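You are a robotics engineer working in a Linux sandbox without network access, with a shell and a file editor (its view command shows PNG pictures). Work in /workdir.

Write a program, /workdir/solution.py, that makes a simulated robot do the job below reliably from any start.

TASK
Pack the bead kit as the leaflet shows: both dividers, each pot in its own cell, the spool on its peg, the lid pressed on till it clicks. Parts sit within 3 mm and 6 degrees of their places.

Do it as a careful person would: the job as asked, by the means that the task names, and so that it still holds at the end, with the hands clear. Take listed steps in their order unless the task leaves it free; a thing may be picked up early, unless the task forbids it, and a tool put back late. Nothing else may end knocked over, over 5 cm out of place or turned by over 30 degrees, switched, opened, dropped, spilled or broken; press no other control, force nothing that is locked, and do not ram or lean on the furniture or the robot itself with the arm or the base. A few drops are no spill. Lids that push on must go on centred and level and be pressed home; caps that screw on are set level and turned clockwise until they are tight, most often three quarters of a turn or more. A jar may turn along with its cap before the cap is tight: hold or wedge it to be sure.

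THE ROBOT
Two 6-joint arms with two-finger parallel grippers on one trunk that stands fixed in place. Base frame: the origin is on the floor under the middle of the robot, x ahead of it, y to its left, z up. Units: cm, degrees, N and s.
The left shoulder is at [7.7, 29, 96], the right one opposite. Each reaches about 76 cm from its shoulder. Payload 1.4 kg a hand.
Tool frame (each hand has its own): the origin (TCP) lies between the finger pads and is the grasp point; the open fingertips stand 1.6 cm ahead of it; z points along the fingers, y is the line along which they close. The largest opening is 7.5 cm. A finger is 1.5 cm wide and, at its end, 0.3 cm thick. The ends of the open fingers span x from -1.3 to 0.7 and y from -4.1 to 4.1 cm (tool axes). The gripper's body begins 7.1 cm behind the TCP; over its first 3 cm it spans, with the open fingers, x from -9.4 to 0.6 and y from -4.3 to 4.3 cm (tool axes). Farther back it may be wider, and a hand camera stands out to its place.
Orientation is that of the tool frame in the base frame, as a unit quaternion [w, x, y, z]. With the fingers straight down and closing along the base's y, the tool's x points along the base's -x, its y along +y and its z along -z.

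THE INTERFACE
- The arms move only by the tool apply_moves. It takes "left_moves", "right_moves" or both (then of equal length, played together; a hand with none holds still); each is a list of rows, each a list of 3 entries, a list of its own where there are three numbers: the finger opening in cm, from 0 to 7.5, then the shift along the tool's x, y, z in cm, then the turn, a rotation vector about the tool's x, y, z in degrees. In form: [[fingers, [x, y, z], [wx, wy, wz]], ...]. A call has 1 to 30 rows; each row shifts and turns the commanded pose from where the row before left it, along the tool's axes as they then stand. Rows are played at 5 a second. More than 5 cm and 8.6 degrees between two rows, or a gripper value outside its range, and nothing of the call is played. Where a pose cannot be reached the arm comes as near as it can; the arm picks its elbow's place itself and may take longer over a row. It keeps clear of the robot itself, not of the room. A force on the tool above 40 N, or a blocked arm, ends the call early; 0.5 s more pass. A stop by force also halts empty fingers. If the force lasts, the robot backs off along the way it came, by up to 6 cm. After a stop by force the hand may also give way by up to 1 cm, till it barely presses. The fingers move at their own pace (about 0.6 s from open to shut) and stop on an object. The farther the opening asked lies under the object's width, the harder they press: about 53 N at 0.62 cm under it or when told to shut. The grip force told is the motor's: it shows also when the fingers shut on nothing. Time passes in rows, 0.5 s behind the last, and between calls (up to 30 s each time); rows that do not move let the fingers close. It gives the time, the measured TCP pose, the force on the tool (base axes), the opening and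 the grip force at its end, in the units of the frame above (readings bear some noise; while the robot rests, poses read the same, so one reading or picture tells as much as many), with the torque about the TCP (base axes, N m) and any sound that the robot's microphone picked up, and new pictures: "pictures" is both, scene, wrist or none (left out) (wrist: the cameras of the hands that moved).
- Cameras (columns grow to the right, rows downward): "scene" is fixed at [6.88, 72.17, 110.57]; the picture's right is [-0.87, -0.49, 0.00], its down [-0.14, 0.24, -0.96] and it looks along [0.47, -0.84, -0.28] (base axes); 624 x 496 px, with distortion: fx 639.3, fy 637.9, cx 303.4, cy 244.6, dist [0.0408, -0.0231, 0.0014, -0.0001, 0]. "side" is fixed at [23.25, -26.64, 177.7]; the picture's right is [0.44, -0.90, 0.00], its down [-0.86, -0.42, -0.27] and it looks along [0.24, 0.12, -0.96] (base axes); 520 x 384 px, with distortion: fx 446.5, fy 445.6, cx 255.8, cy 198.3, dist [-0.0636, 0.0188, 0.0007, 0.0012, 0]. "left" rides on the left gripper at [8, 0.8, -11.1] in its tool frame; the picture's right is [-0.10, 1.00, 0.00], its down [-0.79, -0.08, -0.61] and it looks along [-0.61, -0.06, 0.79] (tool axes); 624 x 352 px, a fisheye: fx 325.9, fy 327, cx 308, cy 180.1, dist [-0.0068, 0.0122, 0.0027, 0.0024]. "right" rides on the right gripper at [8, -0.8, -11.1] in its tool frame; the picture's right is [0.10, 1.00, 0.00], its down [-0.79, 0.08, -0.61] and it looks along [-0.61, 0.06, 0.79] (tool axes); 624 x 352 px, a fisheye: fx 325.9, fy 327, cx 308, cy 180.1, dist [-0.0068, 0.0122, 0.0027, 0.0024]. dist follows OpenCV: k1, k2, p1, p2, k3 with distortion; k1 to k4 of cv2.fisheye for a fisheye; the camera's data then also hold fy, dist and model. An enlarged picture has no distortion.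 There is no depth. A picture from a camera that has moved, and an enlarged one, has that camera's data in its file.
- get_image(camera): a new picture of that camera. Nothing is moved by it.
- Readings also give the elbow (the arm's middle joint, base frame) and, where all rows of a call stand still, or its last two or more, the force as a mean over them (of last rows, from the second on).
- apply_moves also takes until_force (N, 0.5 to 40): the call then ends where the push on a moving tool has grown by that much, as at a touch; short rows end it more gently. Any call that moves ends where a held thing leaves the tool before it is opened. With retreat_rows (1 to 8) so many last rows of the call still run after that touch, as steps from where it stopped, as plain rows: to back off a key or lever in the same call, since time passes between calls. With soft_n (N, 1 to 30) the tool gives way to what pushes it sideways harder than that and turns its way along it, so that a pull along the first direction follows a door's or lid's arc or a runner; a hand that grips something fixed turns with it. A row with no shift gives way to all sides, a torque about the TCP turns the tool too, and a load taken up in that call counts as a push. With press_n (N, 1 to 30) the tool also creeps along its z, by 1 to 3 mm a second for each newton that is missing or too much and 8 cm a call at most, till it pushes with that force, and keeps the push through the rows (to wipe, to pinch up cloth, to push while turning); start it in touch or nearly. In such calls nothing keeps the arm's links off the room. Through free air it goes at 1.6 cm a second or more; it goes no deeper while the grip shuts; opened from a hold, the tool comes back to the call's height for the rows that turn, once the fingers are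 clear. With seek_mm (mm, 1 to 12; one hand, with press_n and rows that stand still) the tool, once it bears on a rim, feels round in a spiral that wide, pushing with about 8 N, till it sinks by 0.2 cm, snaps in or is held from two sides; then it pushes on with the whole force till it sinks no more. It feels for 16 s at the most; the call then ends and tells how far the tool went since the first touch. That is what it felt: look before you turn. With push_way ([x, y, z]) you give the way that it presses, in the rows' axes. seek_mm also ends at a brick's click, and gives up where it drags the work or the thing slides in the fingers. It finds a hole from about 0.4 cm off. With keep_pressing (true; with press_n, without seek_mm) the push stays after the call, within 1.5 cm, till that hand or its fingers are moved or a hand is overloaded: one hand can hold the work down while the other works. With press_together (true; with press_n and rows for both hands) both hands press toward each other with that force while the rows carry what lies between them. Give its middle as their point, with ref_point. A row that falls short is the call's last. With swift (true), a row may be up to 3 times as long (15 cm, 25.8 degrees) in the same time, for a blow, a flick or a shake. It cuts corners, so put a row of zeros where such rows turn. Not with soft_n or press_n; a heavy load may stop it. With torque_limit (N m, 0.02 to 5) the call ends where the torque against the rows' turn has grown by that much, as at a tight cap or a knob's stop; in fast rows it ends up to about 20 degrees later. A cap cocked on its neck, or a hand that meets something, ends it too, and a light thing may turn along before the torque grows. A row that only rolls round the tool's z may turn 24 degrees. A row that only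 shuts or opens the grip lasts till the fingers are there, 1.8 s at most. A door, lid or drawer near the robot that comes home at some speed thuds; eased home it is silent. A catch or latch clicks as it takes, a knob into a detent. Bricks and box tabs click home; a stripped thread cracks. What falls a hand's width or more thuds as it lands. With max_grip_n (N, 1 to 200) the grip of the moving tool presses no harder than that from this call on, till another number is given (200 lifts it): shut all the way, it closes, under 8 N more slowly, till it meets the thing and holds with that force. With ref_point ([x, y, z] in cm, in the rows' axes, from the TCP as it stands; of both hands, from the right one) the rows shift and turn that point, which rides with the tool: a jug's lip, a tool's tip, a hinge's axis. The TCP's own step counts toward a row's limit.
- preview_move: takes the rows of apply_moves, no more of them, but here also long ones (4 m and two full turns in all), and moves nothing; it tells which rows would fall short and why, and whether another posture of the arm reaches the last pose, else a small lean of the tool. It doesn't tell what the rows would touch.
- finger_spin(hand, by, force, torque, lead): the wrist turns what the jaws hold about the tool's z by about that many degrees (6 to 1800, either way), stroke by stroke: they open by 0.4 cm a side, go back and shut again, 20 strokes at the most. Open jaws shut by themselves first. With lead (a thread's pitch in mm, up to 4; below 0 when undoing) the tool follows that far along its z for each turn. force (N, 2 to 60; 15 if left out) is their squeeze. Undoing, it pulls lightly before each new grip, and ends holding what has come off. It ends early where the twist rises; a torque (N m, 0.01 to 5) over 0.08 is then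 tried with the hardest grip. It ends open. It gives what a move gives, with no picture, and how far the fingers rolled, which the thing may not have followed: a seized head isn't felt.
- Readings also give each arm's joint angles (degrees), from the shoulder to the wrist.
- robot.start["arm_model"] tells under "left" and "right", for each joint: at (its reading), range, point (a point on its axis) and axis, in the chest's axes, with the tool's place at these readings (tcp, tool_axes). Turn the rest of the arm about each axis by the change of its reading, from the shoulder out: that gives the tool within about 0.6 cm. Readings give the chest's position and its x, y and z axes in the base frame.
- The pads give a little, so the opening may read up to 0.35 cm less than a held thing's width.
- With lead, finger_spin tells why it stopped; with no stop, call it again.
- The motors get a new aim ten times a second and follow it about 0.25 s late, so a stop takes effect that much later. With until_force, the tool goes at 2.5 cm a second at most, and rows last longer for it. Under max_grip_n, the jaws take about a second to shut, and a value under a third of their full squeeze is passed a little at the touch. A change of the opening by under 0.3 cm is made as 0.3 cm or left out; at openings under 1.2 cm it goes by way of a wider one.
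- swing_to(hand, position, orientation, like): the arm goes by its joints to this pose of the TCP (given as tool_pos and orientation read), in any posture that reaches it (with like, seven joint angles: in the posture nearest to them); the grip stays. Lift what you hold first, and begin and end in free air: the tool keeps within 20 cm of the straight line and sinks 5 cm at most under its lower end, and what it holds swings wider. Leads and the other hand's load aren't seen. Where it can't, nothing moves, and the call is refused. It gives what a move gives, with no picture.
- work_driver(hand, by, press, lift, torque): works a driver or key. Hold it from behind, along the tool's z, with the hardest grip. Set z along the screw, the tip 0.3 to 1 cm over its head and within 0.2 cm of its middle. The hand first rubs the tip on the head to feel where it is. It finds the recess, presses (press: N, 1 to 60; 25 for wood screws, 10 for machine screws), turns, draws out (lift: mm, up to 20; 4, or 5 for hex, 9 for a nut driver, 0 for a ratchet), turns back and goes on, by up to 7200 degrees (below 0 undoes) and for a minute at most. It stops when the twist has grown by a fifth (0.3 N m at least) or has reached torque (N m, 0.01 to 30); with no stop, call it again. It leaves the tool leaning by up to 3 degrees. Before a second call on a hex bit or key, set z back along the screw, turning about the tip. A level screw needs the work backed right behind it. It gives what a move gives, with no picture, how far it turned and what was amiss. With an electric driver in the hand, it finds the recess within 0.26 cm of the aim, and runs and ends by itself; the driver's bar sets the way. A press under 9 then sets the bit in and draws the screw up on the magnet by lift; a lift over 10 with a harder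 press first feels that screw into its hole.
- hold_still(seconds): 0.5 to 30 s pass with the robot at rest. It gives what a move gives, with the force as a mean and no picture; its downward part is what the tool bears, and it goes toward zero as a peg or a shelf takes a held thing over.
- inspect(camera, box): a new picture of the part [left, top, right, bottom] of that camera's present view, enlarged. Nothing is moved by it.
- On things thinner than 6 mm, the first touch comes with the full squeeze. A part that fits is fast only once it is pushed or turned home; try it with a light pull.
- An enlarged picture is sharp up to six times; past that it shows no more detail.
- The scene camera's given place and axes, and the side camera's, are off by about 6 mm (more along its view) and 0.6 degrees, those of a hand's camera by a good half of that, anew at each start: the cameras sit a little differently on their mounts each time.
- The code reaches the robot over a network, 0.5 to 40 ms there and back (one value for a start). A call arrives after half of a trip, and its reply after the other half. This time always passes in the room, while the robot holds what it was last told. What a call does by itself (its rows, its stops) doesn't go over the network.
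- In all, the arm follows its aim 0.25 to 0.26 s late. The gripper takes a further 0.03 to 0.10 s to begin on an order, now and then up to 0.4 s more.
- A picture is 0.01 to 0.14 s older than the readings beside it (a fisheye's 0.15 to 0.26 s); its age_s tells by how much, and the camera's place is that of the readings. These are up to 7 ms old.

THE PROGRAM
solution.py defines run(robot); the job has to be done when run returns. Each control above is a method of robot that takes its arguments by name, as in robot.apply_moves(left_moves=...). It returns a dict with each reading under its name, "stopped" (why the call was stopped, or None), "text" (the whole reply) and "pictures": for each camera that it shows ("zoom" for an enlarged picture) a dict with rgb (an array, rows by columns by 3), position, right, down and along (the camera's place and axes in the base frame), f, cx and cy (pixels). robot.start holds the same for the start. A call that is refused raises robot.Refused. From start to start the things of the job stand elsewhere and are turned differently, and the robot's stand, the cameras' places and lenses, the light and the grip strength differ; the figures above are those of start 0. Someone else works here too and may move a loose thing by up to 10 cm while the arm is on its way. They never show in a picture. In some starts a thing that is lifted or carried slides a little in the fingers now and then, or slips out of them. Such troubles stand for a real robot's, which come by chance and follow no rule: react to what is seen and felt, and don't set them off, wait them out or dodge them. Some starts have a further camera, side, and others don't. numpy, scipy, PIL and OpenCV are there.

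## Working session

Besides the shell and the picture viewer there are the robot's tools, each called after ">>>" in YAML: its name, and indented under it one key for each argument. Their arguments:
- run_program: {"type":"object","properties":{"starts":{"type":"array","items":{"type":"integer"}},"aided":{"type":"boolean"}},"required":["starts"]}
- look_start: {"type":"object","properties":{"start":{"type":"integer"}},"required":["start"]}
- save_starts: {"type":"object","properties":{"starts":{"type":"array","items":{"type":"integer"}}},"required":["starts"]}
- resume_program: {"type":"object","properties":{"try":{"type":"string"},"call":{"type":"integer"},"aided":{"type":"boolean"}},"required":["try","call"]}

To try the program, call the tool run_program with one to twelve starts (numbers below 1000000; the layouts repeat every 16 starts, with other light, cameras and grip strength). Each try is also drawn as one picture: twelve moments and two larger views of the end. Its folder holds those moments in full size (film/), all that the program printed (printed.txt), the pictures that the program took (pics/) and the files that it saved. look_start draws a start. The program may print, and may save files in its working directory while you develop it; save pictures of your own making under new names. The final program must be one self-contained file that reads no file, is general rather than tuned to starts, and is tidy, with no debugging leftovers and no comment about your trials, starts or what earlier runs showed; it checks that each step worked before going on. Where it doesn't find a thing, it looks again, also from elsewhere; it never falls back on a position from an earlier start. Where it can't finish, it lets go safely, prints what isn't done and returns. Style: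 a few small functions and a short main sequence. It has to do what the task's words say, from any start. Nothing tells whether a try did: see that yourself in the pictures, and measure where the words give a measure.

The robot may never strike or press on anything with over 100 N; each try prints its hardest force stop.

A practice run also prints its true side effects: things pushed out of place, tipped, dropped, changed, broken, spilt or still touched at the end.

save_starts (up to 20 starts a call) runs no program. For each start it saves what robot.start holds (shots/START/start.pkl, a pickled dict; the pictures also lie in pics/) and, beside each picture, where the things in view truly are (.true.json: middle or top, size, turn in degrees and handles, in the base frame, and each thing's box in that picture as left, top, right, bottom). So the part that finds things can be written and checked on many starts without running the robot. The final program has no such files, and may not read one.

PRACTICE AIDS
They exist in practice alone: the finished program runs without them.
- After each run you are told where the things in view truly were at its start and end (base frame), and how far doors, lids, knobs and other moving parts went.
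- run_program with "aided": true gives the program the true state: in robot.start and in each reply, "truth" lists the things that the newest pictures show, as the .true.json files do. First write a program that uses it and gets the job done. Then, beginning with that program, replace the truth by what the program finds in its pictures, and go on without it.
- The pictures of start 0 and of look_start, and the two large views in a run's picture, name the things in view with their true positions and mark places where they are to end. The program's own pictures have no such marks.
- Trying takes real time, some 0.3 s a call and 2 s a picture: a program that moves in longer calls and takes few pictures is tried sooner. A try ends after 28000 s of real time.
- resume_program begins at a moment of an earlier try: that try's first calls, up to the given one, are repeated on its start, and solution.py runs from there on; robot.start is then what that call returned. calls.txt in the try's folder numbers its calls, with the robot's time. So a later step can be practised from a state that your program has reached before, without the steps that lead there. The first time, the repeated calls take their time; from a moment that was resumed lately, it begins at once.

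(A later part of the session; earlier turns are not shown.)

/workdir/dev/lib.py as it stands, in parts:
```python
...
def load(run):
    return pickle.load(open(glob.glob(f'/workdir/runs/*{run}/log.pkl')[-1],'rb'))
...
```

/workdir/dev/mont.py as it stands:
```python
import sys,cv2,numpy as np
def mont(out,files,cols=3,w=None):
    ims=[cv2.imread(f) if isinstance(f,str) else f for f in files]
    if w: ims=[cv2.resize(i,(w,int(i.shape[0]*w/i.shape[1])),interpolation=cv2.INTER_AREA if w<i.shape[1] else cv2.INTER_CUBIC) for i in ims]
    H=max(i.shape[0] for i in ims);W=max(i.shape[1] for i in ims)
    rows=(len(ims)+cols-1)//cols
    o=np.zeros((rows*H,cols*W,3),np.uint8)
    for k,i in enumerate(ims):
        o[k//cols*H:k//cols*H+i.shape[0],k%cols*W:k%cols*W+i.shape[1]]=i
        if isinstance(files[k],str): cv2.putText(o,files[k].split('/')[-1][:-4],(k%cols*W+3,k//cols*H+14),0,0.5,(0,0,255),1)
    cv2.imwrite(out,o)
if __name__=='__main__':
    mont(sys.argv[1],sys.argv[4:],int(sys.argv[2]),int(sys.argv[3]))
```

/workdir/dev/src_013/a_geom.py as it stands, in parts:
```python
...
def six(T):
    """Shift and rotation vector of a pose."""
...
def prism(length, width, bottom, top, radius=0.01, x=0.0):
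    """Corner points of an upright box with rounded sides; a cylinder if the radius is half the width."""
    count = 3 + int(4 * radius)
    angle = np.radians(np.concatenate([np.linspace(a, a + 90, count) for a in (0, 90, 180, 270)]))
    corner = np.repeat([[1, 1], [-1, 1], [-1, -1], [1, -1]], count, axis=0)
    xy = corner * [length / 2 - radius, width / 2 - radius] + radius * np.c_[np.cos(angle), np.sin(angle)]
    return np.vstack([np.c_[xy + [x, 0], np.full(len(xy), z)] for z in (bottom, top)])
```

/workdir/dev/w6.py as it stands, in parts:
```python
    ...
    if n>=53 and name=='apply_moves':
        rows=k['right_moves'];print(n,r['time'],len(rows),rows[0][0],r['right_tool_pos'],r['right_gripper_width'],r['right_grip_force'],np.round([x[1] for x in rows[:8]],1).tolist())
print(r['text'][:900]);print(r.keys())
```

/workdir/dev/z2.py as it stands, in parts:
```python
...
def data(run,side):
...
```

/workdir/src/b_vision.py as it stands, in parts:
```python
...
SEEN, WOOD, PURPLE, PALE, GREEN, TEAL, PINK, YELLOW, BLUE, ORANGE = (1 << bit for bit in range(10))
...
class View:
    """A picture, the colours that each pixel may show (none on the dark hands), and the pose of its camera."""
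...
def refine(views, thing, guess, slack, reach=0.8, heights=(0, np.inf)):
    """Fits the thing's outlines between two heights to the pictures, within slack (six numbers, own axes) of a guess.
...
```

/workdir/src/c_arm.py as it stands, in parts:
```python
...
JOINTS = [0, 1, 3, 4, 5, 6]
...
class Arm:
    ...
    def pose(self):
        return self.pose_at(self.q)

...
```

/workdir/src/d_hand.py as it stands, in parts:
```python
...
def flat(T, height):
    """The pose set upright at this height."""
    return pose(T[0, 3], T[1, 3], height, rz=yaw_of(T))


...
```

View /workdir/dev/a.png

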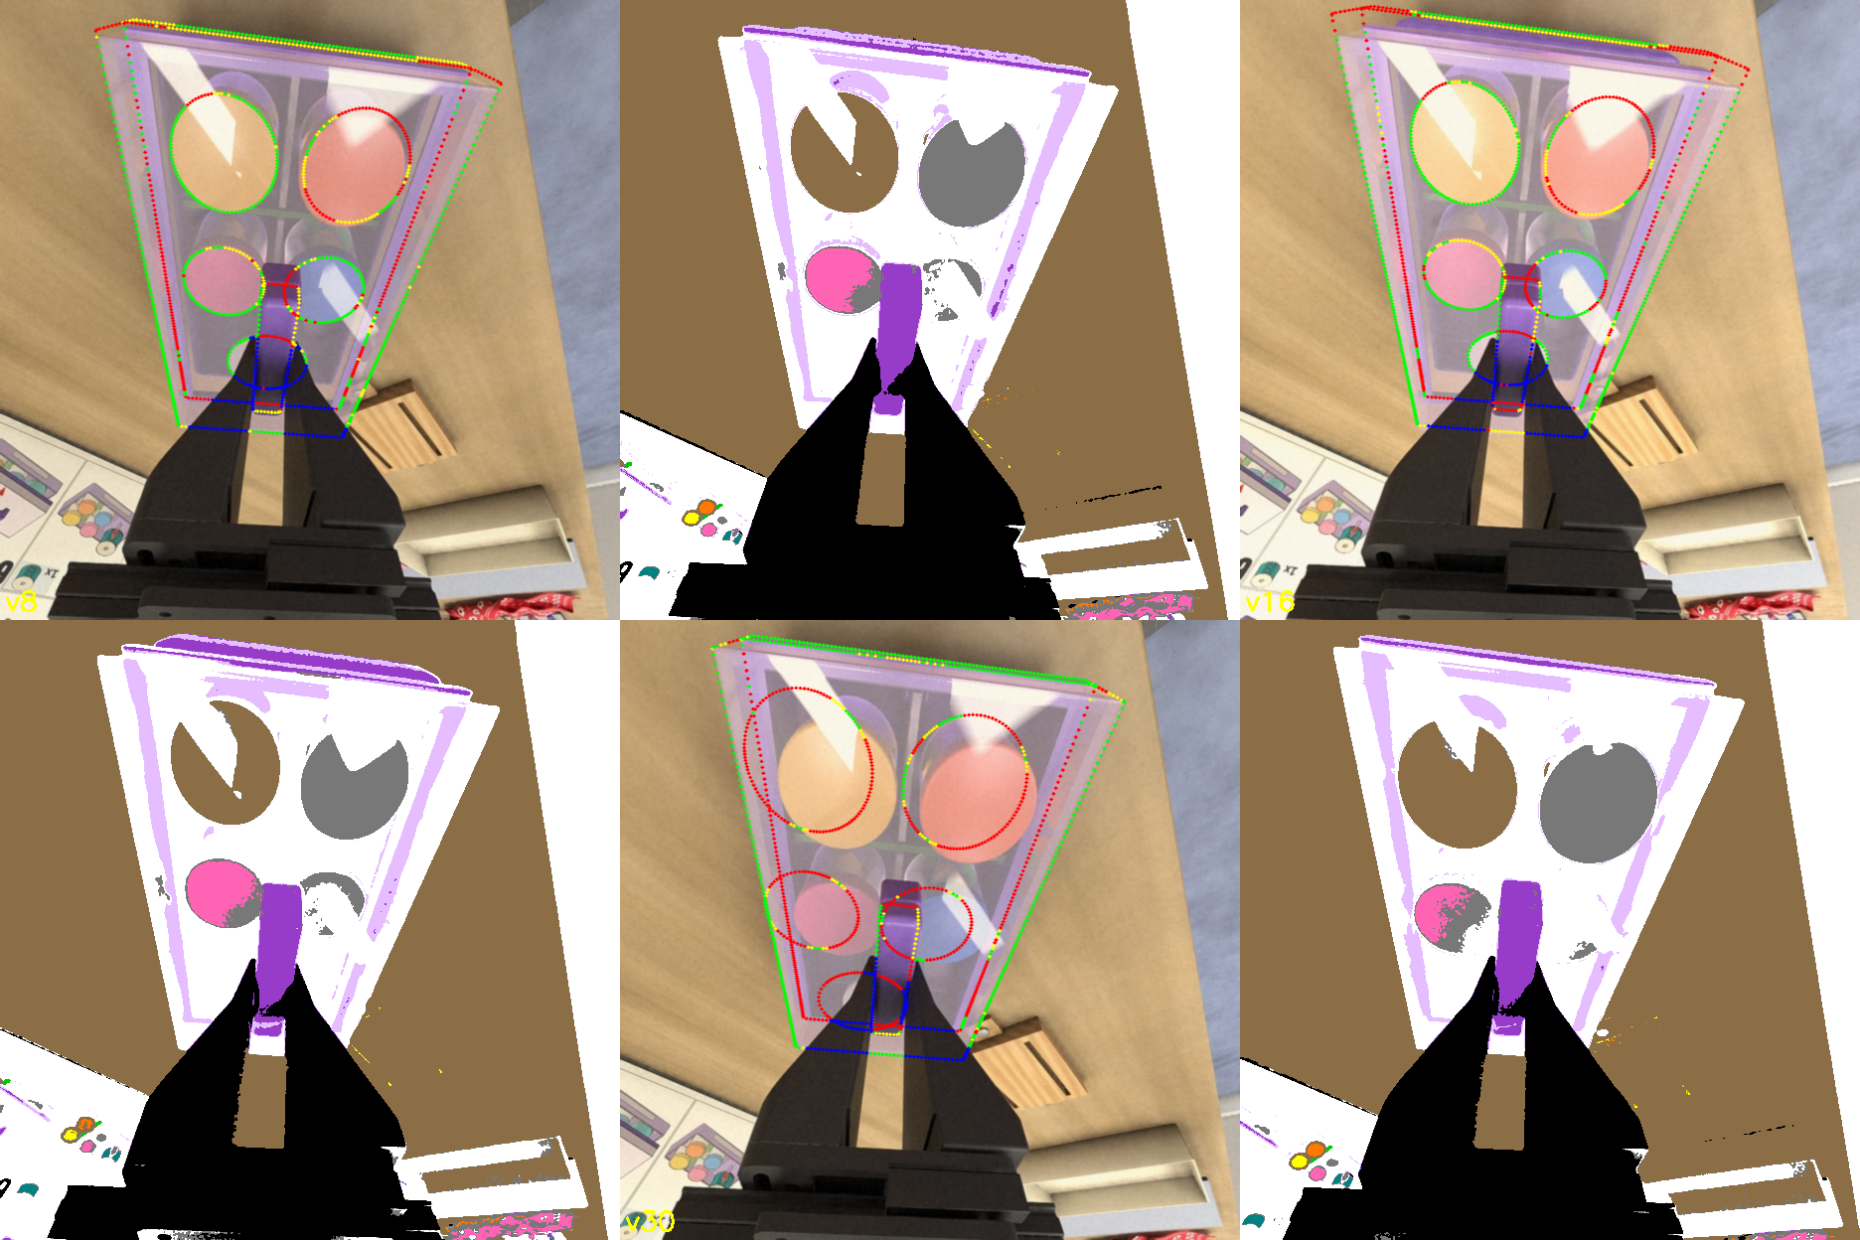

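```bash
cd /workdir/dev && cat > pl.py <<'E'
# pl.py run first last side joints : plays with raw readings
from lib import *
D=load(sys.argv[1]);J=[int(c) for c in sys.argv[5]]
for p in D['plays']:
    if int(sys.argv[2])<=p['call']<=int(sys.argv[3]) and p['side'][0]==sys.argv[4]:
        r=D['calls'][p['call']-1][2];raw=np.array(r[p['side']+'_joint angles'])[JOINTS]
        print('c%d t%.0f'%(p['call'],r['time']),p['by'][:6].ljust(6),*['| raw %.1f q %.2f aim %.2f..%.2f sag %.2f'%(raw[j],p['q'][j],p['aims'][0][j],p['aims'][-1][j],p['sag'][j]) for j in J])
E
python3 pl.py 018_start19 26 56 r 23 | cut -c1-150; python3 pl.py 018_start19 113 149 r 23 | cut -c1-150;  python3 pl.py 018_start19 212 220 r 12 | cut -c1-150
```

```text
c26 t995 move   | raw 57.9 q 57.91 aim 59.44..58.76 sag 0.30 | raw 53.3 q 53.33 aim 51.58..52.95 sag -0.50
c27 t999 settle | raw 60.8 q 60.81 aim 60.05..61.24 sag 0.30 | raw 50.6 q 50.58 aim 51.43..49.94 sag -0.50
c29 t1002 settle | raw 58.2 q 58.19 aim 59.71..58.19 sag 0.38 | raw 53.0 q 52.98 aim 51.36..52.77 sag -0.58
c30 t1004 sink   | raw 57.3 q 57.31 aim 58.19..58.19 sag 0.15 | raw 53.4 q 52.98 aim 52.77..52.77 sag -0.36
c31 t1005 tap_wr | raw 57.3 q 57.31 aim 57.46..57.46 sag 0.15 | raw 54.2 q 54.21 aim 54.78..53.40 sag -0.36
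c32 t1006 tap_wr | raw 57.5 q 57.31 aim 57.46..57.46 sag 0.15 | raw 53.3 q 53.31 aim 52.44..53.40 sag -0.36
c33 t1007 tap_wr | raw 57.1 q 57.31 aim 57.46..57.46 sag 0.15 | raw 54.0 q 54.01 aim 54.21..53.40 sag -0.36
c34 t1008 tap_wr | raw 57.2 q 57.31 aim 57.46..57.46 sag 0.15 | raw 53.9 q 53.90 aim 52.90..53.40 sag -0.36
c36 t1010 tap_wr | raw 56.8 q 56.83 aim 57.46..57.46 sag 0.15 | raw 54.0 q 53.90 aim 53.54..53.54 sag -0.36
c37 t1011 tap_wr | raw 56.9 q 56.83 aim 57.46..57.46 sag 0.15 | raw 54.0 q 53.90 aim 53.54..53.54 sag -0.36
c38 t1012 tap_wr | raw 56.9 q 56.83 aim 57.46..57.46 sag 0.15 | raw 54.3 q 53.90 aim 53.54..53.54 sag -0.36
c40 t1013 tap_wr | raw 56.6 q 56.83 aim 56.98..56.98 sag 0.15 | raw 53.8 q 53.78 aim 52.18..53.20 sag -0.36
c41 t1014 tap_wr | raw 56.5 q 56.83 aim 56.98..56.98 sag 0.15 | raw 53.5 q 53.54 aim 52.28..53.20 sag -0.36
c43 t1016 sink   | raw 56.6 q 56.83 aim 56.98..56.98 sag 0.15 | raw 53.6 q 53.54 aim 53.20..53.20 sag -0.36
c44 t1017 tap_wr | raw 56.5 q 56.83 aim 56.98..56.98 sag 0.15 | raw 54.6 q 54.56 aim 55.42..54.00 sag -0.36
c45 t1018 tap_wr | raw 56.2 q 56.22 aim 56.98..56.98 sag 0.15 | raw 54.6 q 54.60 aim 53.09..54.00 sag -0.36
c46 t1020 tap_wr | raw 56.4 q 56.22 aim 56.98..56.98 sag 0.15 | raw 54.6 q 54.59 aim 52.86..54.00 sag -0.36
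c47 t1021 tap_wr | raw 56.4 q 56.22 aim 56.98..56.98 sag 0.15 | raw 53.8 q 53.82 aim 52.67..54.00 sag -0.36
c48 t1022 tap_wr | raw 56.6 q 56.22 aim 56.98..56.98 sag 0.15 | raw 54.3 q 54.27 aim 55.44..54.00 sag -0.36
c49 t1023 tap_wr | raw 56.7 q 56.69 aim 56.98..56.98 sag 0.15 | raw 54.2 q 54.27 aim 54.00..54.00 sag -0.36
c51 t1024 tap_wr | raw 56.7 q 56.69 aim 56.84..56.84 sag 0.15 | raw 54.4 q 54.27 aim 53.91..53.91 sag -0.36
c52 t1025 tap_wr | raw 56.3 q 56.69 aim 56.84..56.84 sag 0.15 | raw 54.6 q 54.27 aim 53.91..53.91 sag -0.36
c53 t1026 tap_wr | raw 56.2 q 56.20 aim 56.84..56.84 sag 0.15 | raw 54.6 q 54.27 aim 53.91..53.91 sag -0.36
c55 t1028 sink   | raw 56.3 q 56.20 aim 56.84..56.84 sag 0.15 | raw 54.2 q 54.27 aim 53.91..53.91 sag -0.36
c113 t1094 move   | raw 45.3 q 45.30 aim 50.84..47.86 sag 0.56 | raw 63.3 q 63.32 aim 58.83..61.72 sag -0.65
c114 t1097 settle | raw 50.6 q 50.59 aim 49.57..51.13 sag 0.56 | raw 59.3 q 59.30 aim 60.02..58.38 sag -0.65
c116 t1100 settle | raw 47.3 q 47.34 aim 49.60..48.08 sag 0.54 | raw 61.5 q 61.51 aim 59.60..60.83 sag -0.81
c117 t1102 sink   | raw 48.4 q 48.41 aim 48.08..48.08 sag 0.66 | raw 60.9 q 60.88 aim 60.83..60.83 sag -0.73
c118 t1103 tap_wr | raw 48.2 q 48.41 aim 49.08..49.08 sag 0.66 | raw 60.9 q 60.88 aim 60.15..60.15 sag -0.73
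c119 t1104 tap_wr | raw 48.2 q 48.41 aim 49.08..49.08 sag 0.66 | raw 60.9 q 60.88 aim 60.15..60.15 sag -0.73
c120 t1105 tap_wr | raw 48.4 q 48.41 aim 49.08..49.08 sag 0.66 | raw 60.7 q 60.88 aim 60.15..60.15 sag -0.73
c121 t1106 tap_wr | raw 48.2 q 48.41 aim 49.08..49.08 sag 0.66 | raw 61.2 q 60.88 aim 60.15..60.15 sag -0.73
c122 t1108 tap_wr | raw 48.1 q 48.41 aim 49.08..49.08 sag 0.66 | raw 60.8 q 60.88 aim 60.15..60.15 sag -0.73
c123 t1109 tap_wr | raw 48.1 q 48.41 aim 49.08..49.08 sag 0.66 | raw 60.9 q 60.88 aim 60.15..60.15 sag -0.73
c124 t1110 tap_wr | raw 48.2 q 48.41 aim 49.08..49.08 sag 0.66 | raw 61.1 q 60.88 aim 60.15..60.15 sag -0.73
c126 t1111 tap_wr | raw 48.3 q 48.41 aim 49.08..49.08 sag 0.66 | raw 60.5 q 60.53 aim 59.11..59.99 sag -0.73
c127 t1112 tap_wr | raw 47.5 q 47.50 aim 49.08..49.08 sag 0.66 | raw 61.3 q 61.28 aim 60.74..59.99 sag -0.73
c128 t1113 tap_wr | raw 48.8 q 48.80 aim 49.08..49.08 sag 0.66 | raw 60.7 q 60.73 aim 59.09..59.99 sag -0.73
c130 t1115 tap_wr | raw 48.8 q 48.80 aim 49.47..49.47 sag 0.66 | raw 60.7 q 60.73 aim 61.03..60.16 sag -0.73
c131 t1116 tap_wr | raw 48.7 q 48.80 aim 49.47..49.47 sag 0.66 | raw 60.8 q 60.81 aim 61.23..60.16 sag -0.73
c133 t1117 tap_wr | raw 48.4 q 48.80 aim 49.47..49.47 sag 0.66 | raw 60.5 q 60.51 aim 58.42..59.57 sag -0.73
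c134 t1118 tap_wr | raw 48.3 q 48.30 aim 49.47..49.47 sag 0.66 | raw 60.2 q 60.19 aim 58.66..59.57 sag -0.73
c136 t1119 tap_wr | raw 47.8 q 47.79 aim 48.97..48.97 sag 0.66 | raw 61.1 q 61.10 aim 61.45..60.15 sag -0.73
c137 t1120 tap_wr | raw 47.5 q 47.79 aim 48.97..48.97 sag 0.66 | raw 61.3 q 61.32 aim 59.22..60.15 sag -0.73
c138 t1122 tap_wr | raw 48.0 q 47.79 aim 48.97..48.97 sag 0.66 | raw 60.6 q 60.64 aim 58.85..60.15 sag -0.73
c139 t1123 tap_wr | raw 48.0 q 47.79 aim 48.97..48.97 sag 0.66 | raw 60.9 q 60.90 aim 61.14..60.15 sag -0.73
c141 t1125 sink   | raw 47.8 q 47.79 aim 48.97..48.97 sag 0.66 | raw 60.9 q 60.90 aim 60.15..60.15 sag -0.73
c142 t1126 tap_wr | raw 46.8 q 46.84 aim 48.45..48.45 sag 0.66 | raw 61.6 q 61.65 aim 61.32..60.39 sag -0.73
c143 t1127 tap_wr | raw 46.7 q 46.84 aim 48.45..48.45 sag 0.66 | raw 61.2 q 61.25 aim 59.36..60.39 sag -0.73
c144 t1128 tap_wr | raw 46.8 q 46.84 aim 48.45..48.45 sag 0.66 | raw 61.2 q 61.25 aim 60.39..60.39 sag -0.73
c146 t1130 sink   | raw 47.9 q 47.91 aim 48.45..48.45 sag 0.66 | raw 61.0 q 61.25 aim 60.39..60.39 sag -0.73
c148 t1131 tap_wr | raw 47.8 q 47.91 aim 48.57..48.57 sag 0.66 | raw 61.5 q 61.53 aim 61.66..60.74 sag -0.73
c212 t1200 move   | raw 60.5 q 60.50 aim 59.50..59.00 sag -0.39 | raw 37.3 q 37.33 aim 41.32..37.69 sag 1.17
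c213 t1204 settle | raw 59.2 q 59.20 aim 58.65..58.44 sag -0.39 | raw 39.6 q 39.59 aim 40.07..42.17 sag 1.17
c215 t1207 settle | raw 62.8 q 62.81 aim 59.15..61.46 sag -0.61 | raw 34.4 q 34.42 aim 40.92..36.78 sag 2.01
c216 t1209 sink   | raw 64.9 q 64.88 aim 63.14..64.47 sag -1.06 | raw 34.5 q 34.42 aim 36.78..36.78 sag 2.22
c217 t1210 tap_wr | raw 65.3 q 65.34 aim 63.82..63.82 sag -1.06 | raw 33.9 q 33.91 aim 36.64..36.64 sag 2.22
c219 t1212 sink   | raw 63.7 q 63.68 aim 63.06..62.23 sag -1.06 | raw 35.5 q 35.51 aim 36.64..36.64 sag 2.22
c220 t1213 tap_wr | raw 63.9 q 63.68 aim 62.62..62.62 sag -1.06 | raw 35.5 q 35.51 aim 37.73..37.73 sag 2.22
```

```bash
cd /workdir/dev && cat > z4.py <<'E'
from lib import *
rows=[]
for run in sys.argv[1:]:
    D=load(run);last={}
    for p in D['plays']:
        r=D['calls'][p['call']-1][2];s=p['side'];raw=np.array(r[s+'_joint angles'])[JOINTS]
        if s in last and p['by'] in('sink','tap_wrist'):
            lb,lraw=last[s]
            rows.append((p['by'],lb,s,raw[2],raw[2]-lraw[2],raw[0]-lraw[0],p['aims'][-1][2]-lraw[2]-p['sag'][2],p['aims'][0][3]-lraw[3]-p['sag'][3],raw[1]-lraw[1],run,p['call']))
        last[s]=(p['by'],raw)
import collections
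G=collections.defaultdict(list)
for r in rows: G[r[0],r[1],r[2],int(r[3]//20*20)].append(r[4:9])
for k in sorted(G):
    a=np.array(G[k])
    if len(a)>3: print(k,len(a),'elbow mean %.2f sd %.2f max %.2f'%(a[:,0].mean(),a[:,0].std(),abs(a[:,0]).max()),'base sd %.2f'%a[:,1].std(),'corr lead %.2f pitch %.2f shoulder %.2f'%tuple(np.corrcoef(a.T+1e-9*np.random.rand(*a.T.shape))[0,2:]))
E
python3 z4.py 015_start17 015_start19 015_start21 015_start38; echo; python3 z4.py 016_start19 017_start19 018_start19; python3 - <<'E'
import sys;sys.path.insert(0,'/workdir/dev')
from lib import *
D=load('018_start19')
for c in (29,30,116,117):
    n,k,r=D['calls'][c-1];print(c,len(k['right_moves']),r['time'],r['text'][:900].replace('\n',' ; ')[-420:]);print(r['right_tool_pos'],r['right_joint angles'],r['right_elbow'])
E
```

```text
('sink', 'glide', 'left', 60) 8 elbow mean 0.24 sd 0.29 max 0.60 base sd 0.10 corr lead 0.70 pitch -0.52 shoulder -0.61
('sink', 'glide', 'right', 60) 14 elbow mean 0.32 sd 0.47 max 1.10 base sd 0.06 corr lead 0.65 pitch -0.82 shoulder 0.77
('sink', 'sink', 'left', 60) 22 elbow mean -0.05 sd 0.08 max 0.20 base sd 0.07 corr lead 0.35 pitch -0.48 shoulder -0.15
('sink', 'sink', 'left', 80) 5 elbow mean -0.16 sd 0.25 max 0.50 base sd 0.05 corr lead -0.02 pitch 0.17 shoulder -0.85
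('sink', 'tap_wrist', 'left', 60) 13 elbow mean 0.05 sd 0.22 max 0.40 base sd 0.06 corr lead 0.31 pitch -0.22 shoulder 0.28
('sink', 'tap_wrist', 'right', 60) 17 elbow mean 0.07 sd 0.26 max 0.60 base sd 0.09 corr lead 0.56 pitch 0.06 shoulder -0.11
('sink', 'tap_wrist', 'right', 80) 6 elbow mean 0.02 sd 0.16 max 0.30 base sd 0.05 corr lead 0.66 pitch 0.29 shoulder -0.16
('tap_wrist', 'glide', 'left', 60) 10 elbow mean 0.55 sd 0.31 max 1.30 base sd 0.11 corr lead 0.55 pitch -0.30 shoulder -0.64
('tap_wrist', 'glide', 'right', 60) 22 elbow mean 0.31 sd 0.30 max 1.10 base sd 0.07 corr lead 0.71 pitch 0.56 shoulder 0.48
('tap_wrist', 'glide', 'right', 80) 5 elbow mean 0.46 sd 0.32 max 1.00 base sd 0.08 corr lead 0.77 pitch -0.15 shoulder -0.06
('tap_wrist', 'tap_wrist', 'left', 60) 59 elbow mean 0.01 sd 0.16 max 0.50 base sd 0.08 corr lead 0.35 pitch -0.05 shoulder -0.30
('tap_wrist', 'tap_wrist', 'right', 60) 82 elbow mean 0.05 sd 0.18 max 0.70 base sd 0.07 corr lead 0.48 pitch -0.13 shoulder -0.33
('tap_wrist', 'tap_wrist', 'right', 80) 16 elbow mean 0.04 sd 0.07 max 0.20 base sd 0.09 corr lead 0.61 pitch -0.20 shoulder -0.26

('sink', 'relax', 'right', 40) 5 elbow mean -0.16 sd 0.17 max 0.40 base sd 0.11 corr lead 0.41 pitch -0.42 shoulder -0.65
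('sink', 'settle', 'right', 40) 5 elbow mean 0.04 sd 0.77 max 1.10 base sd 0.05 corr lead 0.96 pitch -0.74 shoulder 0.04
('sink', 'tap_wrist', 'right', 40) 13 elbow mean -0.05 sd 0.51 max 1.10 base sd 0.05 corr lead 0.67 pitch -0.04 shoulder -0.04
('tap_wrist', 'glide', 'right', 60) 5 elbow mean 0.10 sd 0.09 max 0.20 base sd 0.04 corr lead 0.57 pitch -0.10 shoulder 0.00
('tap_wrist', 'sink', 'right', 40) 12 elbow mean 0.03 sd 0.52 max 1.00 base sd 0.05 corr lead 0.12 pitch -0.56 shoulder 0.29
('tap_wrist', 'tap_wrist', 'right', 20) 4 elbow mean 0.10 sd 0.65 max 0.80 base sd 0.12 corr lead 0.91 pitch -0.74 shoulder 0.71
('tap_wrist', 'tap_wrist', 'right', 40) 76 elbow mean -0.02 sd 0.46 max 1.60 base sd 0.08 corr lead 0.46 pitch -0.37 shoulder 0.32
('tap_wrist', 'tap_wrist', 'right', 60) 77 elbow mean -0.01 sd 0.19 max 0.60 base sd 0.09 corr lead 0.26 pitch 0.29 shoulder 0.13
29 13 1001.9 .419, 0.894, 0.045] ; right_contact_force: [-0.4, 0.7, -0.6] ; right_moment: [0.04, 0.01, 0.02] ; right_gripper_width: 1.3 ; right_grip_force: 57.2 ; right_joint angles: [45.4, 50.7, 0.0, 58.2, 53.0, 91.1, -5.1] ; right_elbow: [21.79, -14.0, 112.68] ; right joints allow a turn about the tool's z of: [120.0, -110.0] ; chest position: [0.01, -0.0, 96.01] ; chest axes: [[1.0, 0.0, 0.0], [0.0, 1.0, 0.0], [0.0, 0.0, 1.0]]
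[42.26, 5.69, 86.3] [45.4, 50.7, 0.0, 58.2, 53.0, 91.1, -5.1] [21.79, -14.0, 112.68]
30 6 1003.6  [-1.4, -1.1, 0.1] ; right_mean force: [-2.58, -1.79, 0.66] ; right_moment: [0.04, 0.05, -0.01] ; right_gripper_width: 1.3 ; right_grip_force: 57.3 ; right_joint angles: [45.4, 52.7, 0.0, 57.3, 53.4, 91.0, -5.1] ; right_elbow: [22.2, -13.61, 111.99] ; right joints allow a turn about the tool's z of: [120.0, -110.0] ; chest position: [0.01, -0.0, 96.01] ; chest axes: [[1.0, 0.0, 0.0], [0.0, 1.0, 0.0], [0.0, 0.0, 1.0]]
[42.13, 5.63, 85.0] [45.4, 52.7, 0.0, 57.3, 53.4, 91.0, -5.1] [22.2, -13.61, 111.99]
116 13 1100.1 .418, 0.898, 0.027] ; right_contact_force: [1.6, 2.3, -0.7] ; right_moment: [0.0, -0.03, 0.01] ; right_gripper_width: 1.3 ; right_grip_force: 57.0 ; right_joint angles: [45.9, 55.7, 0.0, 47.3, 61.5, 92.6, -4.4] ; right_elbow: [22.61, -12.89, 110.89] ; right joints allow a turn about the tool's z of: [120.0, -110.0] ; chest position: [0.01, -0.0, 96.01] ; chest axes: [[1.0, 0.0, 0.0], [0.0, 1.0, 0.0], [0.0, 0.0, 1.0]]
[42.43, 5.98, 86.87] [45.9, 55.7, 0.0, 47.3, 61.5, 92.6, -4.4] [22.61, -12.89, 110.89]
117 6 1101.8 [-6.2, -6.4, -1.3] ; right_mean force: [-7.0, -7.69, -1.3] ; right_moment: [0.05, -0.03, 0.03] ; right_gripper_width: 1.3 ; right_grip_force: 56.9 ; right_joint angles: [46.0, 57.1, 0.0, 48.4, 60.9, 92.6, -4.4] ; right_elbow: [22.81, -12.59, 110.29] ; right joints allow a turn about the tool's z of: [120.0, -110.0] ; chest position: [0.01, -0.0, 96.01] ; chest axes: [[1.0, 0.0, 0.0], [0.0, 1.0, 0.0], [0.0, 0.0, 1.0]]
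[42.05, 5.75, 85.2] [46.0, 57.1, 0.0, 48.4, 60.9, 92.6, -4.4] [22.81, -12.59, 110.29]
```

```bash
cd /workdir/dev; cat > z5.py <<'E'
from z2 import *
import copy
if not os.path.exists('L.pkl'):
    pickle.dump([(v.lens,v.camera,T,tr,D) for D in ('018_start19','017_start19') for v,T,tr in data(D,'left')],open('L.pkl','wb'))
g=load('018_start19')['views'][1]['gains']
S=[(View(l,c,g),T,tr) for l,c,T,tr,D in pickle.load(open('L.pkl','rb'))]
def test(name,shapes,slack=(1,1,1,1,1,2),reach=0.7):
    t=copy.copy(lid);t.shapes=shapes;rng=np.random.default_rng(0);E=[]
    for v,T,tr in S:
        gs=T@flat(tr,tr[2,3])@pose(*rng.normal(0,.1,3),*rng.normal(0,.3,3))
        L,sl=refine([v],t,gs,slack,reach);e=six(inv(T)@L)-six(tr);E.append([tr[2,3],*e,sl])
    E=np.array(E)
    for lo,hi in((4.6,9),(3.2,4.6),(0,3.2)):
        e=E[(E[:,0]>lo)&(E[:,0]<=hi),1:];print(name.ljust(8),len(e),'mean',e.mean(0)[[0,1,2,3,5,6]],'sd',e.std(0)[[0,1,2,3,5]])
box,band,handle=lid.shapes
if __name__=='__main__':
    test('base',[box,band,handle])
    test('nohandle',[box,band])
    b2=(box[0],box[1],np.vstack([prism(17.2,10,0,.85,.03),prism(17.1,9.9,3,3,.05)]))
    test('inset',[b2,band,handle])
    test('+purple',[b2,band,handle,(PURPLE,WOOD,prism(17.2,10,0,.85,.03))])
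    test('+low',[b2,band,handle,(SEEN,SEEN,prism(17.2,10,0,0,.03))])
E
time python3 z5.py
```

```text
base     10 mean [-0.10  0.10 -0.07 -0.14  0.01  0.49] sd [ 0.10  0.07  0.06  0.44  0.24]
base     41 mean [ 0.02  0.10 -0.13 -0.38  0.31  0.49] sd [ 0.07  0.06  0.07  0.33  0.32]
base     12 mean [-0.09 -0.07 -0.01 -0.70 -0.14  0.43] sd [ 0.18  0.24  0.16  0.54  0.45]
nohandle 10 mean [-0.07  0.21 -0.14 -0.01 -0.08  0.51] sd [ 0.10  0.04  0.05  0.45  0.19]
nohandle 41 mean [ 0.05  0.21 -0.21 -0.27  0.01  0.50] sd [ 0.11  0.10  0.09  0.34  0.40]
nohandle 12 mean [-0.28 -0.31  0.15 -1.07 -0.26  0.44] sd [ 0.30  0.38  0.30  0.69  0.47]
inset    10 mean [-0.11  0.07 -0.03 -0.02 -0.05  0.50] sd [ 0.10  0.05  0.06  0.46  0.21]
inset    41 mean [ 0.01  0.06 -0.08 -0.28  0.27  0.51] sd [ 0.07  0.06  0.07  0.36  0.32]
inset    12 mean [-0.00 -0.02 -0.03 -0.41  0.04  0.47] sd [ 0.14  0.19  0.14  0.44  0.48]
+purple  10 mean [-0.13  0.02 -0.00 -0.08 -0.30  0.47] sd [ 0.10  0.06  0.06  0.48  0.74]
+purple  41 mean [-0.02  0.01 -0.05 -0.36  0.19  0.44] sd [ 0.10  0.09  0.07  0.37  0.43]
+purple  12 mean [-0.29 -0.42  0.25 -1.04  0.02  0.35] sd [ 0.30  0.39  0.28  0.68  0.43]
+low     10 mean [-0.11  0.06 -0.06 -0.31 -0.16  0.58] sd [ 0.08  0.04  0.05  0.48  0.16]
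+low     41 mean [ 0.00  0.09 -0.11 -0.35 -0.07  0.56] sd [ 0.07  0.06  0.07  0.38  0.32]
+low     12 mean [ 0.01  0.02 -0.06 -0.42 -0.08  0.48] sd [ 0.12  0.14  0.12  0.40  0.53]
real	0m18.474s
user	0m18.104s
sys	0m0.576s
```

```bash
cd /workdir/dev; cat > z6.py <<'E'
from z5 import *
low=(SEEN,SEEN,prism(17.2,10,0,0,.03))
for ins,top in((.05,3),(.1,3),(.1,3.05),(.15,3.05)):
    b2=(box[0],box[1],np.vstack([prism(17.2,10,0,.85,.03),prism(17.2-2*ins,10-2*ins,top,top,.05)]))
    test('%.2f/%.2f'%(ins,top),[b2,band,handle,low],(1,1,1,.5,1,2))
E
python3 z6.py
```

```text
0.05/3.00 10 mean [-0.11  0.07 -0.06 -0.30 -0.16  0.58] sd [ 0.08  0.04  0.04  0.44  0.17]
0.05/3.00 41 mean [ 0.01  0.10 -0.12 -0.32 -0.07  0.56] sd [ 0.07  0.06  0.07  0.34  0.33]
0.05/3.00 12 mean [ 0.04  0.07 -0.09 -0.32 -0.04  0.49] sd [ 0.08  0.08  0.10  0.28  0.55]
0.10/3.00 10 mean [-0.12  0.01 -0.02 -0.34 -0.15  0.57] sd [ 0.08  0.04  0.04  0.44  0.16]
0.10/3.00 41 mean [-0.02  0.04 -0.07 -0.35 -0.02  0.56] sd [ 0.07  0.06  0.07  0.35  0.33]
0.10/3.00 12 mean [ 0.02 -0.01 -0.02 -0.29  0.01  0.50] sd [ 0.09  0.10  0.11  0.30  0.53]
0.10/3.05 10 mean [-0.11  0.07 -0.06 -0.31 -0.16  0.58] sd [ 0.08  0.04  0.04  0.44  0.18]
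0.10/3.05 41 mean [ 0.01  0.10 -0.12 -0.34 -0.08  0.56] sd [ 0.08  0.07  0.07  0.34  0.33]
0.10/3.05 12 mean [ 0.05  0.07 -0.10 -0.38 -0.07  0.49] sd [ 0.07  0.08  0.10  0.28  0.55]
0.15/3.05 10 mean [-0.12  0.01 -0.02 -0.34 -0.13  0.58] sd [ 0.08  0.04  0.04  0.45  0.16]
0.15/3.05 41 mean [-0.01  0.04 -0.07 -0.37 -0.02  0.57] sd [ 0.07  0.06  0.07  0.35  0.32]
0.15/3.05 12 mean [ 0.02 -0.01 -0.03 -0.36 -0.02  0.49] sd [ 0.09  0.09  0.11  0.30  0.52]
```

```bash
cd /workdir/dev; python3 - <<'E'
from lib import *
D=load('017_start19')
n,k,r=D['calls'][97];print([ (a,b) for a,b in r.items() if a not in('text','truth') and not a.startswith(('left','right'))]);print([l[:150] for l in r['text'].split('\n') if not l.startswith(('left','right'))])
E
cd ..; grep -h "!!" runs/0*/out.txt | sed -E 's/^ *[0-9]+ c[0-9]+ v-?[0-9]+//; s/[0-9.]+/N/g' | sort | uniq -c | sort -rn | cut -c1-260 | head -20; grep -h "heard" runs/*/calls.txt runs/*/printed.txt 2>/dev/null | cut -c1-100 | head
```

```text
[('stopped', None), ('time', 1060.6), ('chest position', [-0.01, -0.0, 96.01]), ('chest axes', [[1.0, 0.0, 0.0002], [0.0, 1.0, 0.0], [-0.0002, 0.0, 1.0]]), ('heard', 'snap')]
['time: 1060.6', 'chest position: [-0.01, -0.0, 96.01]', 'chest axes: [[1.0, 0.0, 0.0002], [0.0, 1.0, 0.0], [-0.0002, 0.0, 1.0]]', 'heard: snap']
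    163  !! None ["left joints allow a turn about the tool's z of: [N, -N]"]
    146  !! None ["right joints allow a turn about the tool's z of: [N, -N]"]
     34  !! None ["right joints allow a turn about the tool's z of: [N, -N]", 'stops so far: N, the hardest at N N']
     34  !! None ["left joints allow a turn about the tool's z of: [N, -N]", 'stops so far: N, the hardest at N N']
      1  !! stopped in row N (right hand): the held thing left the tool; the commanded pose is now the measured one ['stopped in row N (right hand): the held thing left the tool; the commanded pose is now the measured one']
      1  !! stopped in row N (right hand): the force on the tool passed its limit at N N (the readings are from after the stop); the commanded pose is now the measured one ["right joints allow a turn about the tool's z of: [N, -N]", 'stops so far: N, the harde
      1  !! stopped in row N (left hand): the force on the tool passed its limit at N N (the readings are from after the stop); the commanded pose is now the measured one ["left joints allow a turn about the tool's z of: [N, -N]", 'stops so far: N, the hardest
      1  !! None ['left hand out of reach, approached as far as the arm can: row N (row N: joint N at its end (N is at the shoulder); short by N cm and N degrees)', "left joints allow a turn about the tool's z of: [N, -N]", 'stops so far: N, the hardest at N N
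      1  !! None ['heard: snap']
      1  !! None ["right joints allow a turn about the tool's z of: [N, N]"]
      1  !! None ["left joints allow a turn about the tool's z of: [N, N]"]
```

```bash
cd /workdir; f=$(grep -l "left the tool" runs/*/out.txt); echo $f; grep -B8 -A6 "left the tool" $f | cut -c1-200; ls runs; for d in runs/0*; do echo -n "$(basename $d):$(grep -c -i 'gripped' $d/out.txt 2>/dev/null) "; done
```

```text
runs/011_start0/out.txt
  97 c50 v23 short divider [ 47.45  16.45  74.58   0.00   0.00  87.00] 0.50
  97 c50 v23 long divider [ 42.50  17.10  74.58   0.00   0.00  87.00] 0.48
  97 c50 v23 front 30.50
  97 c50 v23 plan case 2.72 ('right', array([ 38.50,  -2.00,  73.98,   0.00,   0.00, -90.00]), array([  -2.15,    1.50,    3.05,  127.28, -127.28,    0.00]))
 106 c53 v24 sight case [ 41.34  -6.54  73.99  -0.16  -0.06 -76.70] moved [-0.18  0.16  0.01] score 0.58 support 0.97
 110 c54 v24 grasp miss [-0.22  0.12 -0.14 -0.07 -0.40  0.16]
 111 c55 v24 gripped 0.24 [-0.20  0.17 -0.15  0.01 -0.45  0.10]
 114 c58 v25 hold case [-0.01  0.02  0.09  0.54 -0.04  0.13] support 0.84 width 0.24
 116 c59 v25 !! stopped in row 6 (right hand): the held thing left the tool; the commanded pose is now the measured one ['stopped in row 6 (right hand): the held thing left the tool; the commanded pos
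 116 c59 v25 Traceback (most recent call last):
  File "solution.py", line 1005, in run
    _run(_Spy(robot))
    ~~~~^^^^^^^^^^^^^
  File "solution.py", line 933, in run
    bring_case_near(bench)
--
  File "solution.py", line 382, in move
    self.play(aims + aims[-1:])
    ~~~~~~~~~^^^^^^^^^^^^^^^^^^
  File "solution.py", line 996, in _played
    _play(self, aims, **k)
    ~~~~~^^^^^^^^^^^^^^^^^
  File "solution.py", line 364, in play
    raise Trouble(self.reply['stopped'])
<run_path>.Trouble: stopped in row 6 (right hand): the held thing left the tool; the commanded pose is now the measured one

 116 c59 v25 end
002_start1
003_start0
004_start0
005_start0
005_start21
005_start38
006_start0
007_start0
008_start0
008_start11
008_start13
008_start14
008_start3
008_start4
009_start0
009_start21
009_start3
010_start0
010_start10
010_start13
010_start15
010_start2
010_start5
011_start0
011_start11
011_start13
011_start3
011_start4
011_start9
012_start13
012_start4
013_start17
013_start19
013_start20
013_start23
014_start19
014_start20
014_start23
015_start17
015_start19
015_start21
015_start38
016_start19
017_start19
018_start19
002_start1: 003_start0: 004_start0: 005_start0: 005_start21: 005_start38: 006_start0:0 007_start0: 008_start0:0 008_start11:0 008_start13:0 008_start14:0 008_start3:0 008_start4:0 009_start0:0 009_start21:0 009_start3:0 010_start0:0 010_start10:0 010_start13:0 010_start15:0 010_start2:0 010_start5:0 011_start0:1 011_start11:1 011_start13:0 011_start3:6 011_start4:6 011_start9:2 012_start13:0 012_start4:0 013_start17:1 013_start19:11 013_start20:7 013_start23:10 014_start19:0 014_start20:0 014_start23:0 015_start17:13 015_start19:14 015_start21:15 015_start38:5 016_start19:0 017_start19:0 018_start19:0 
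```

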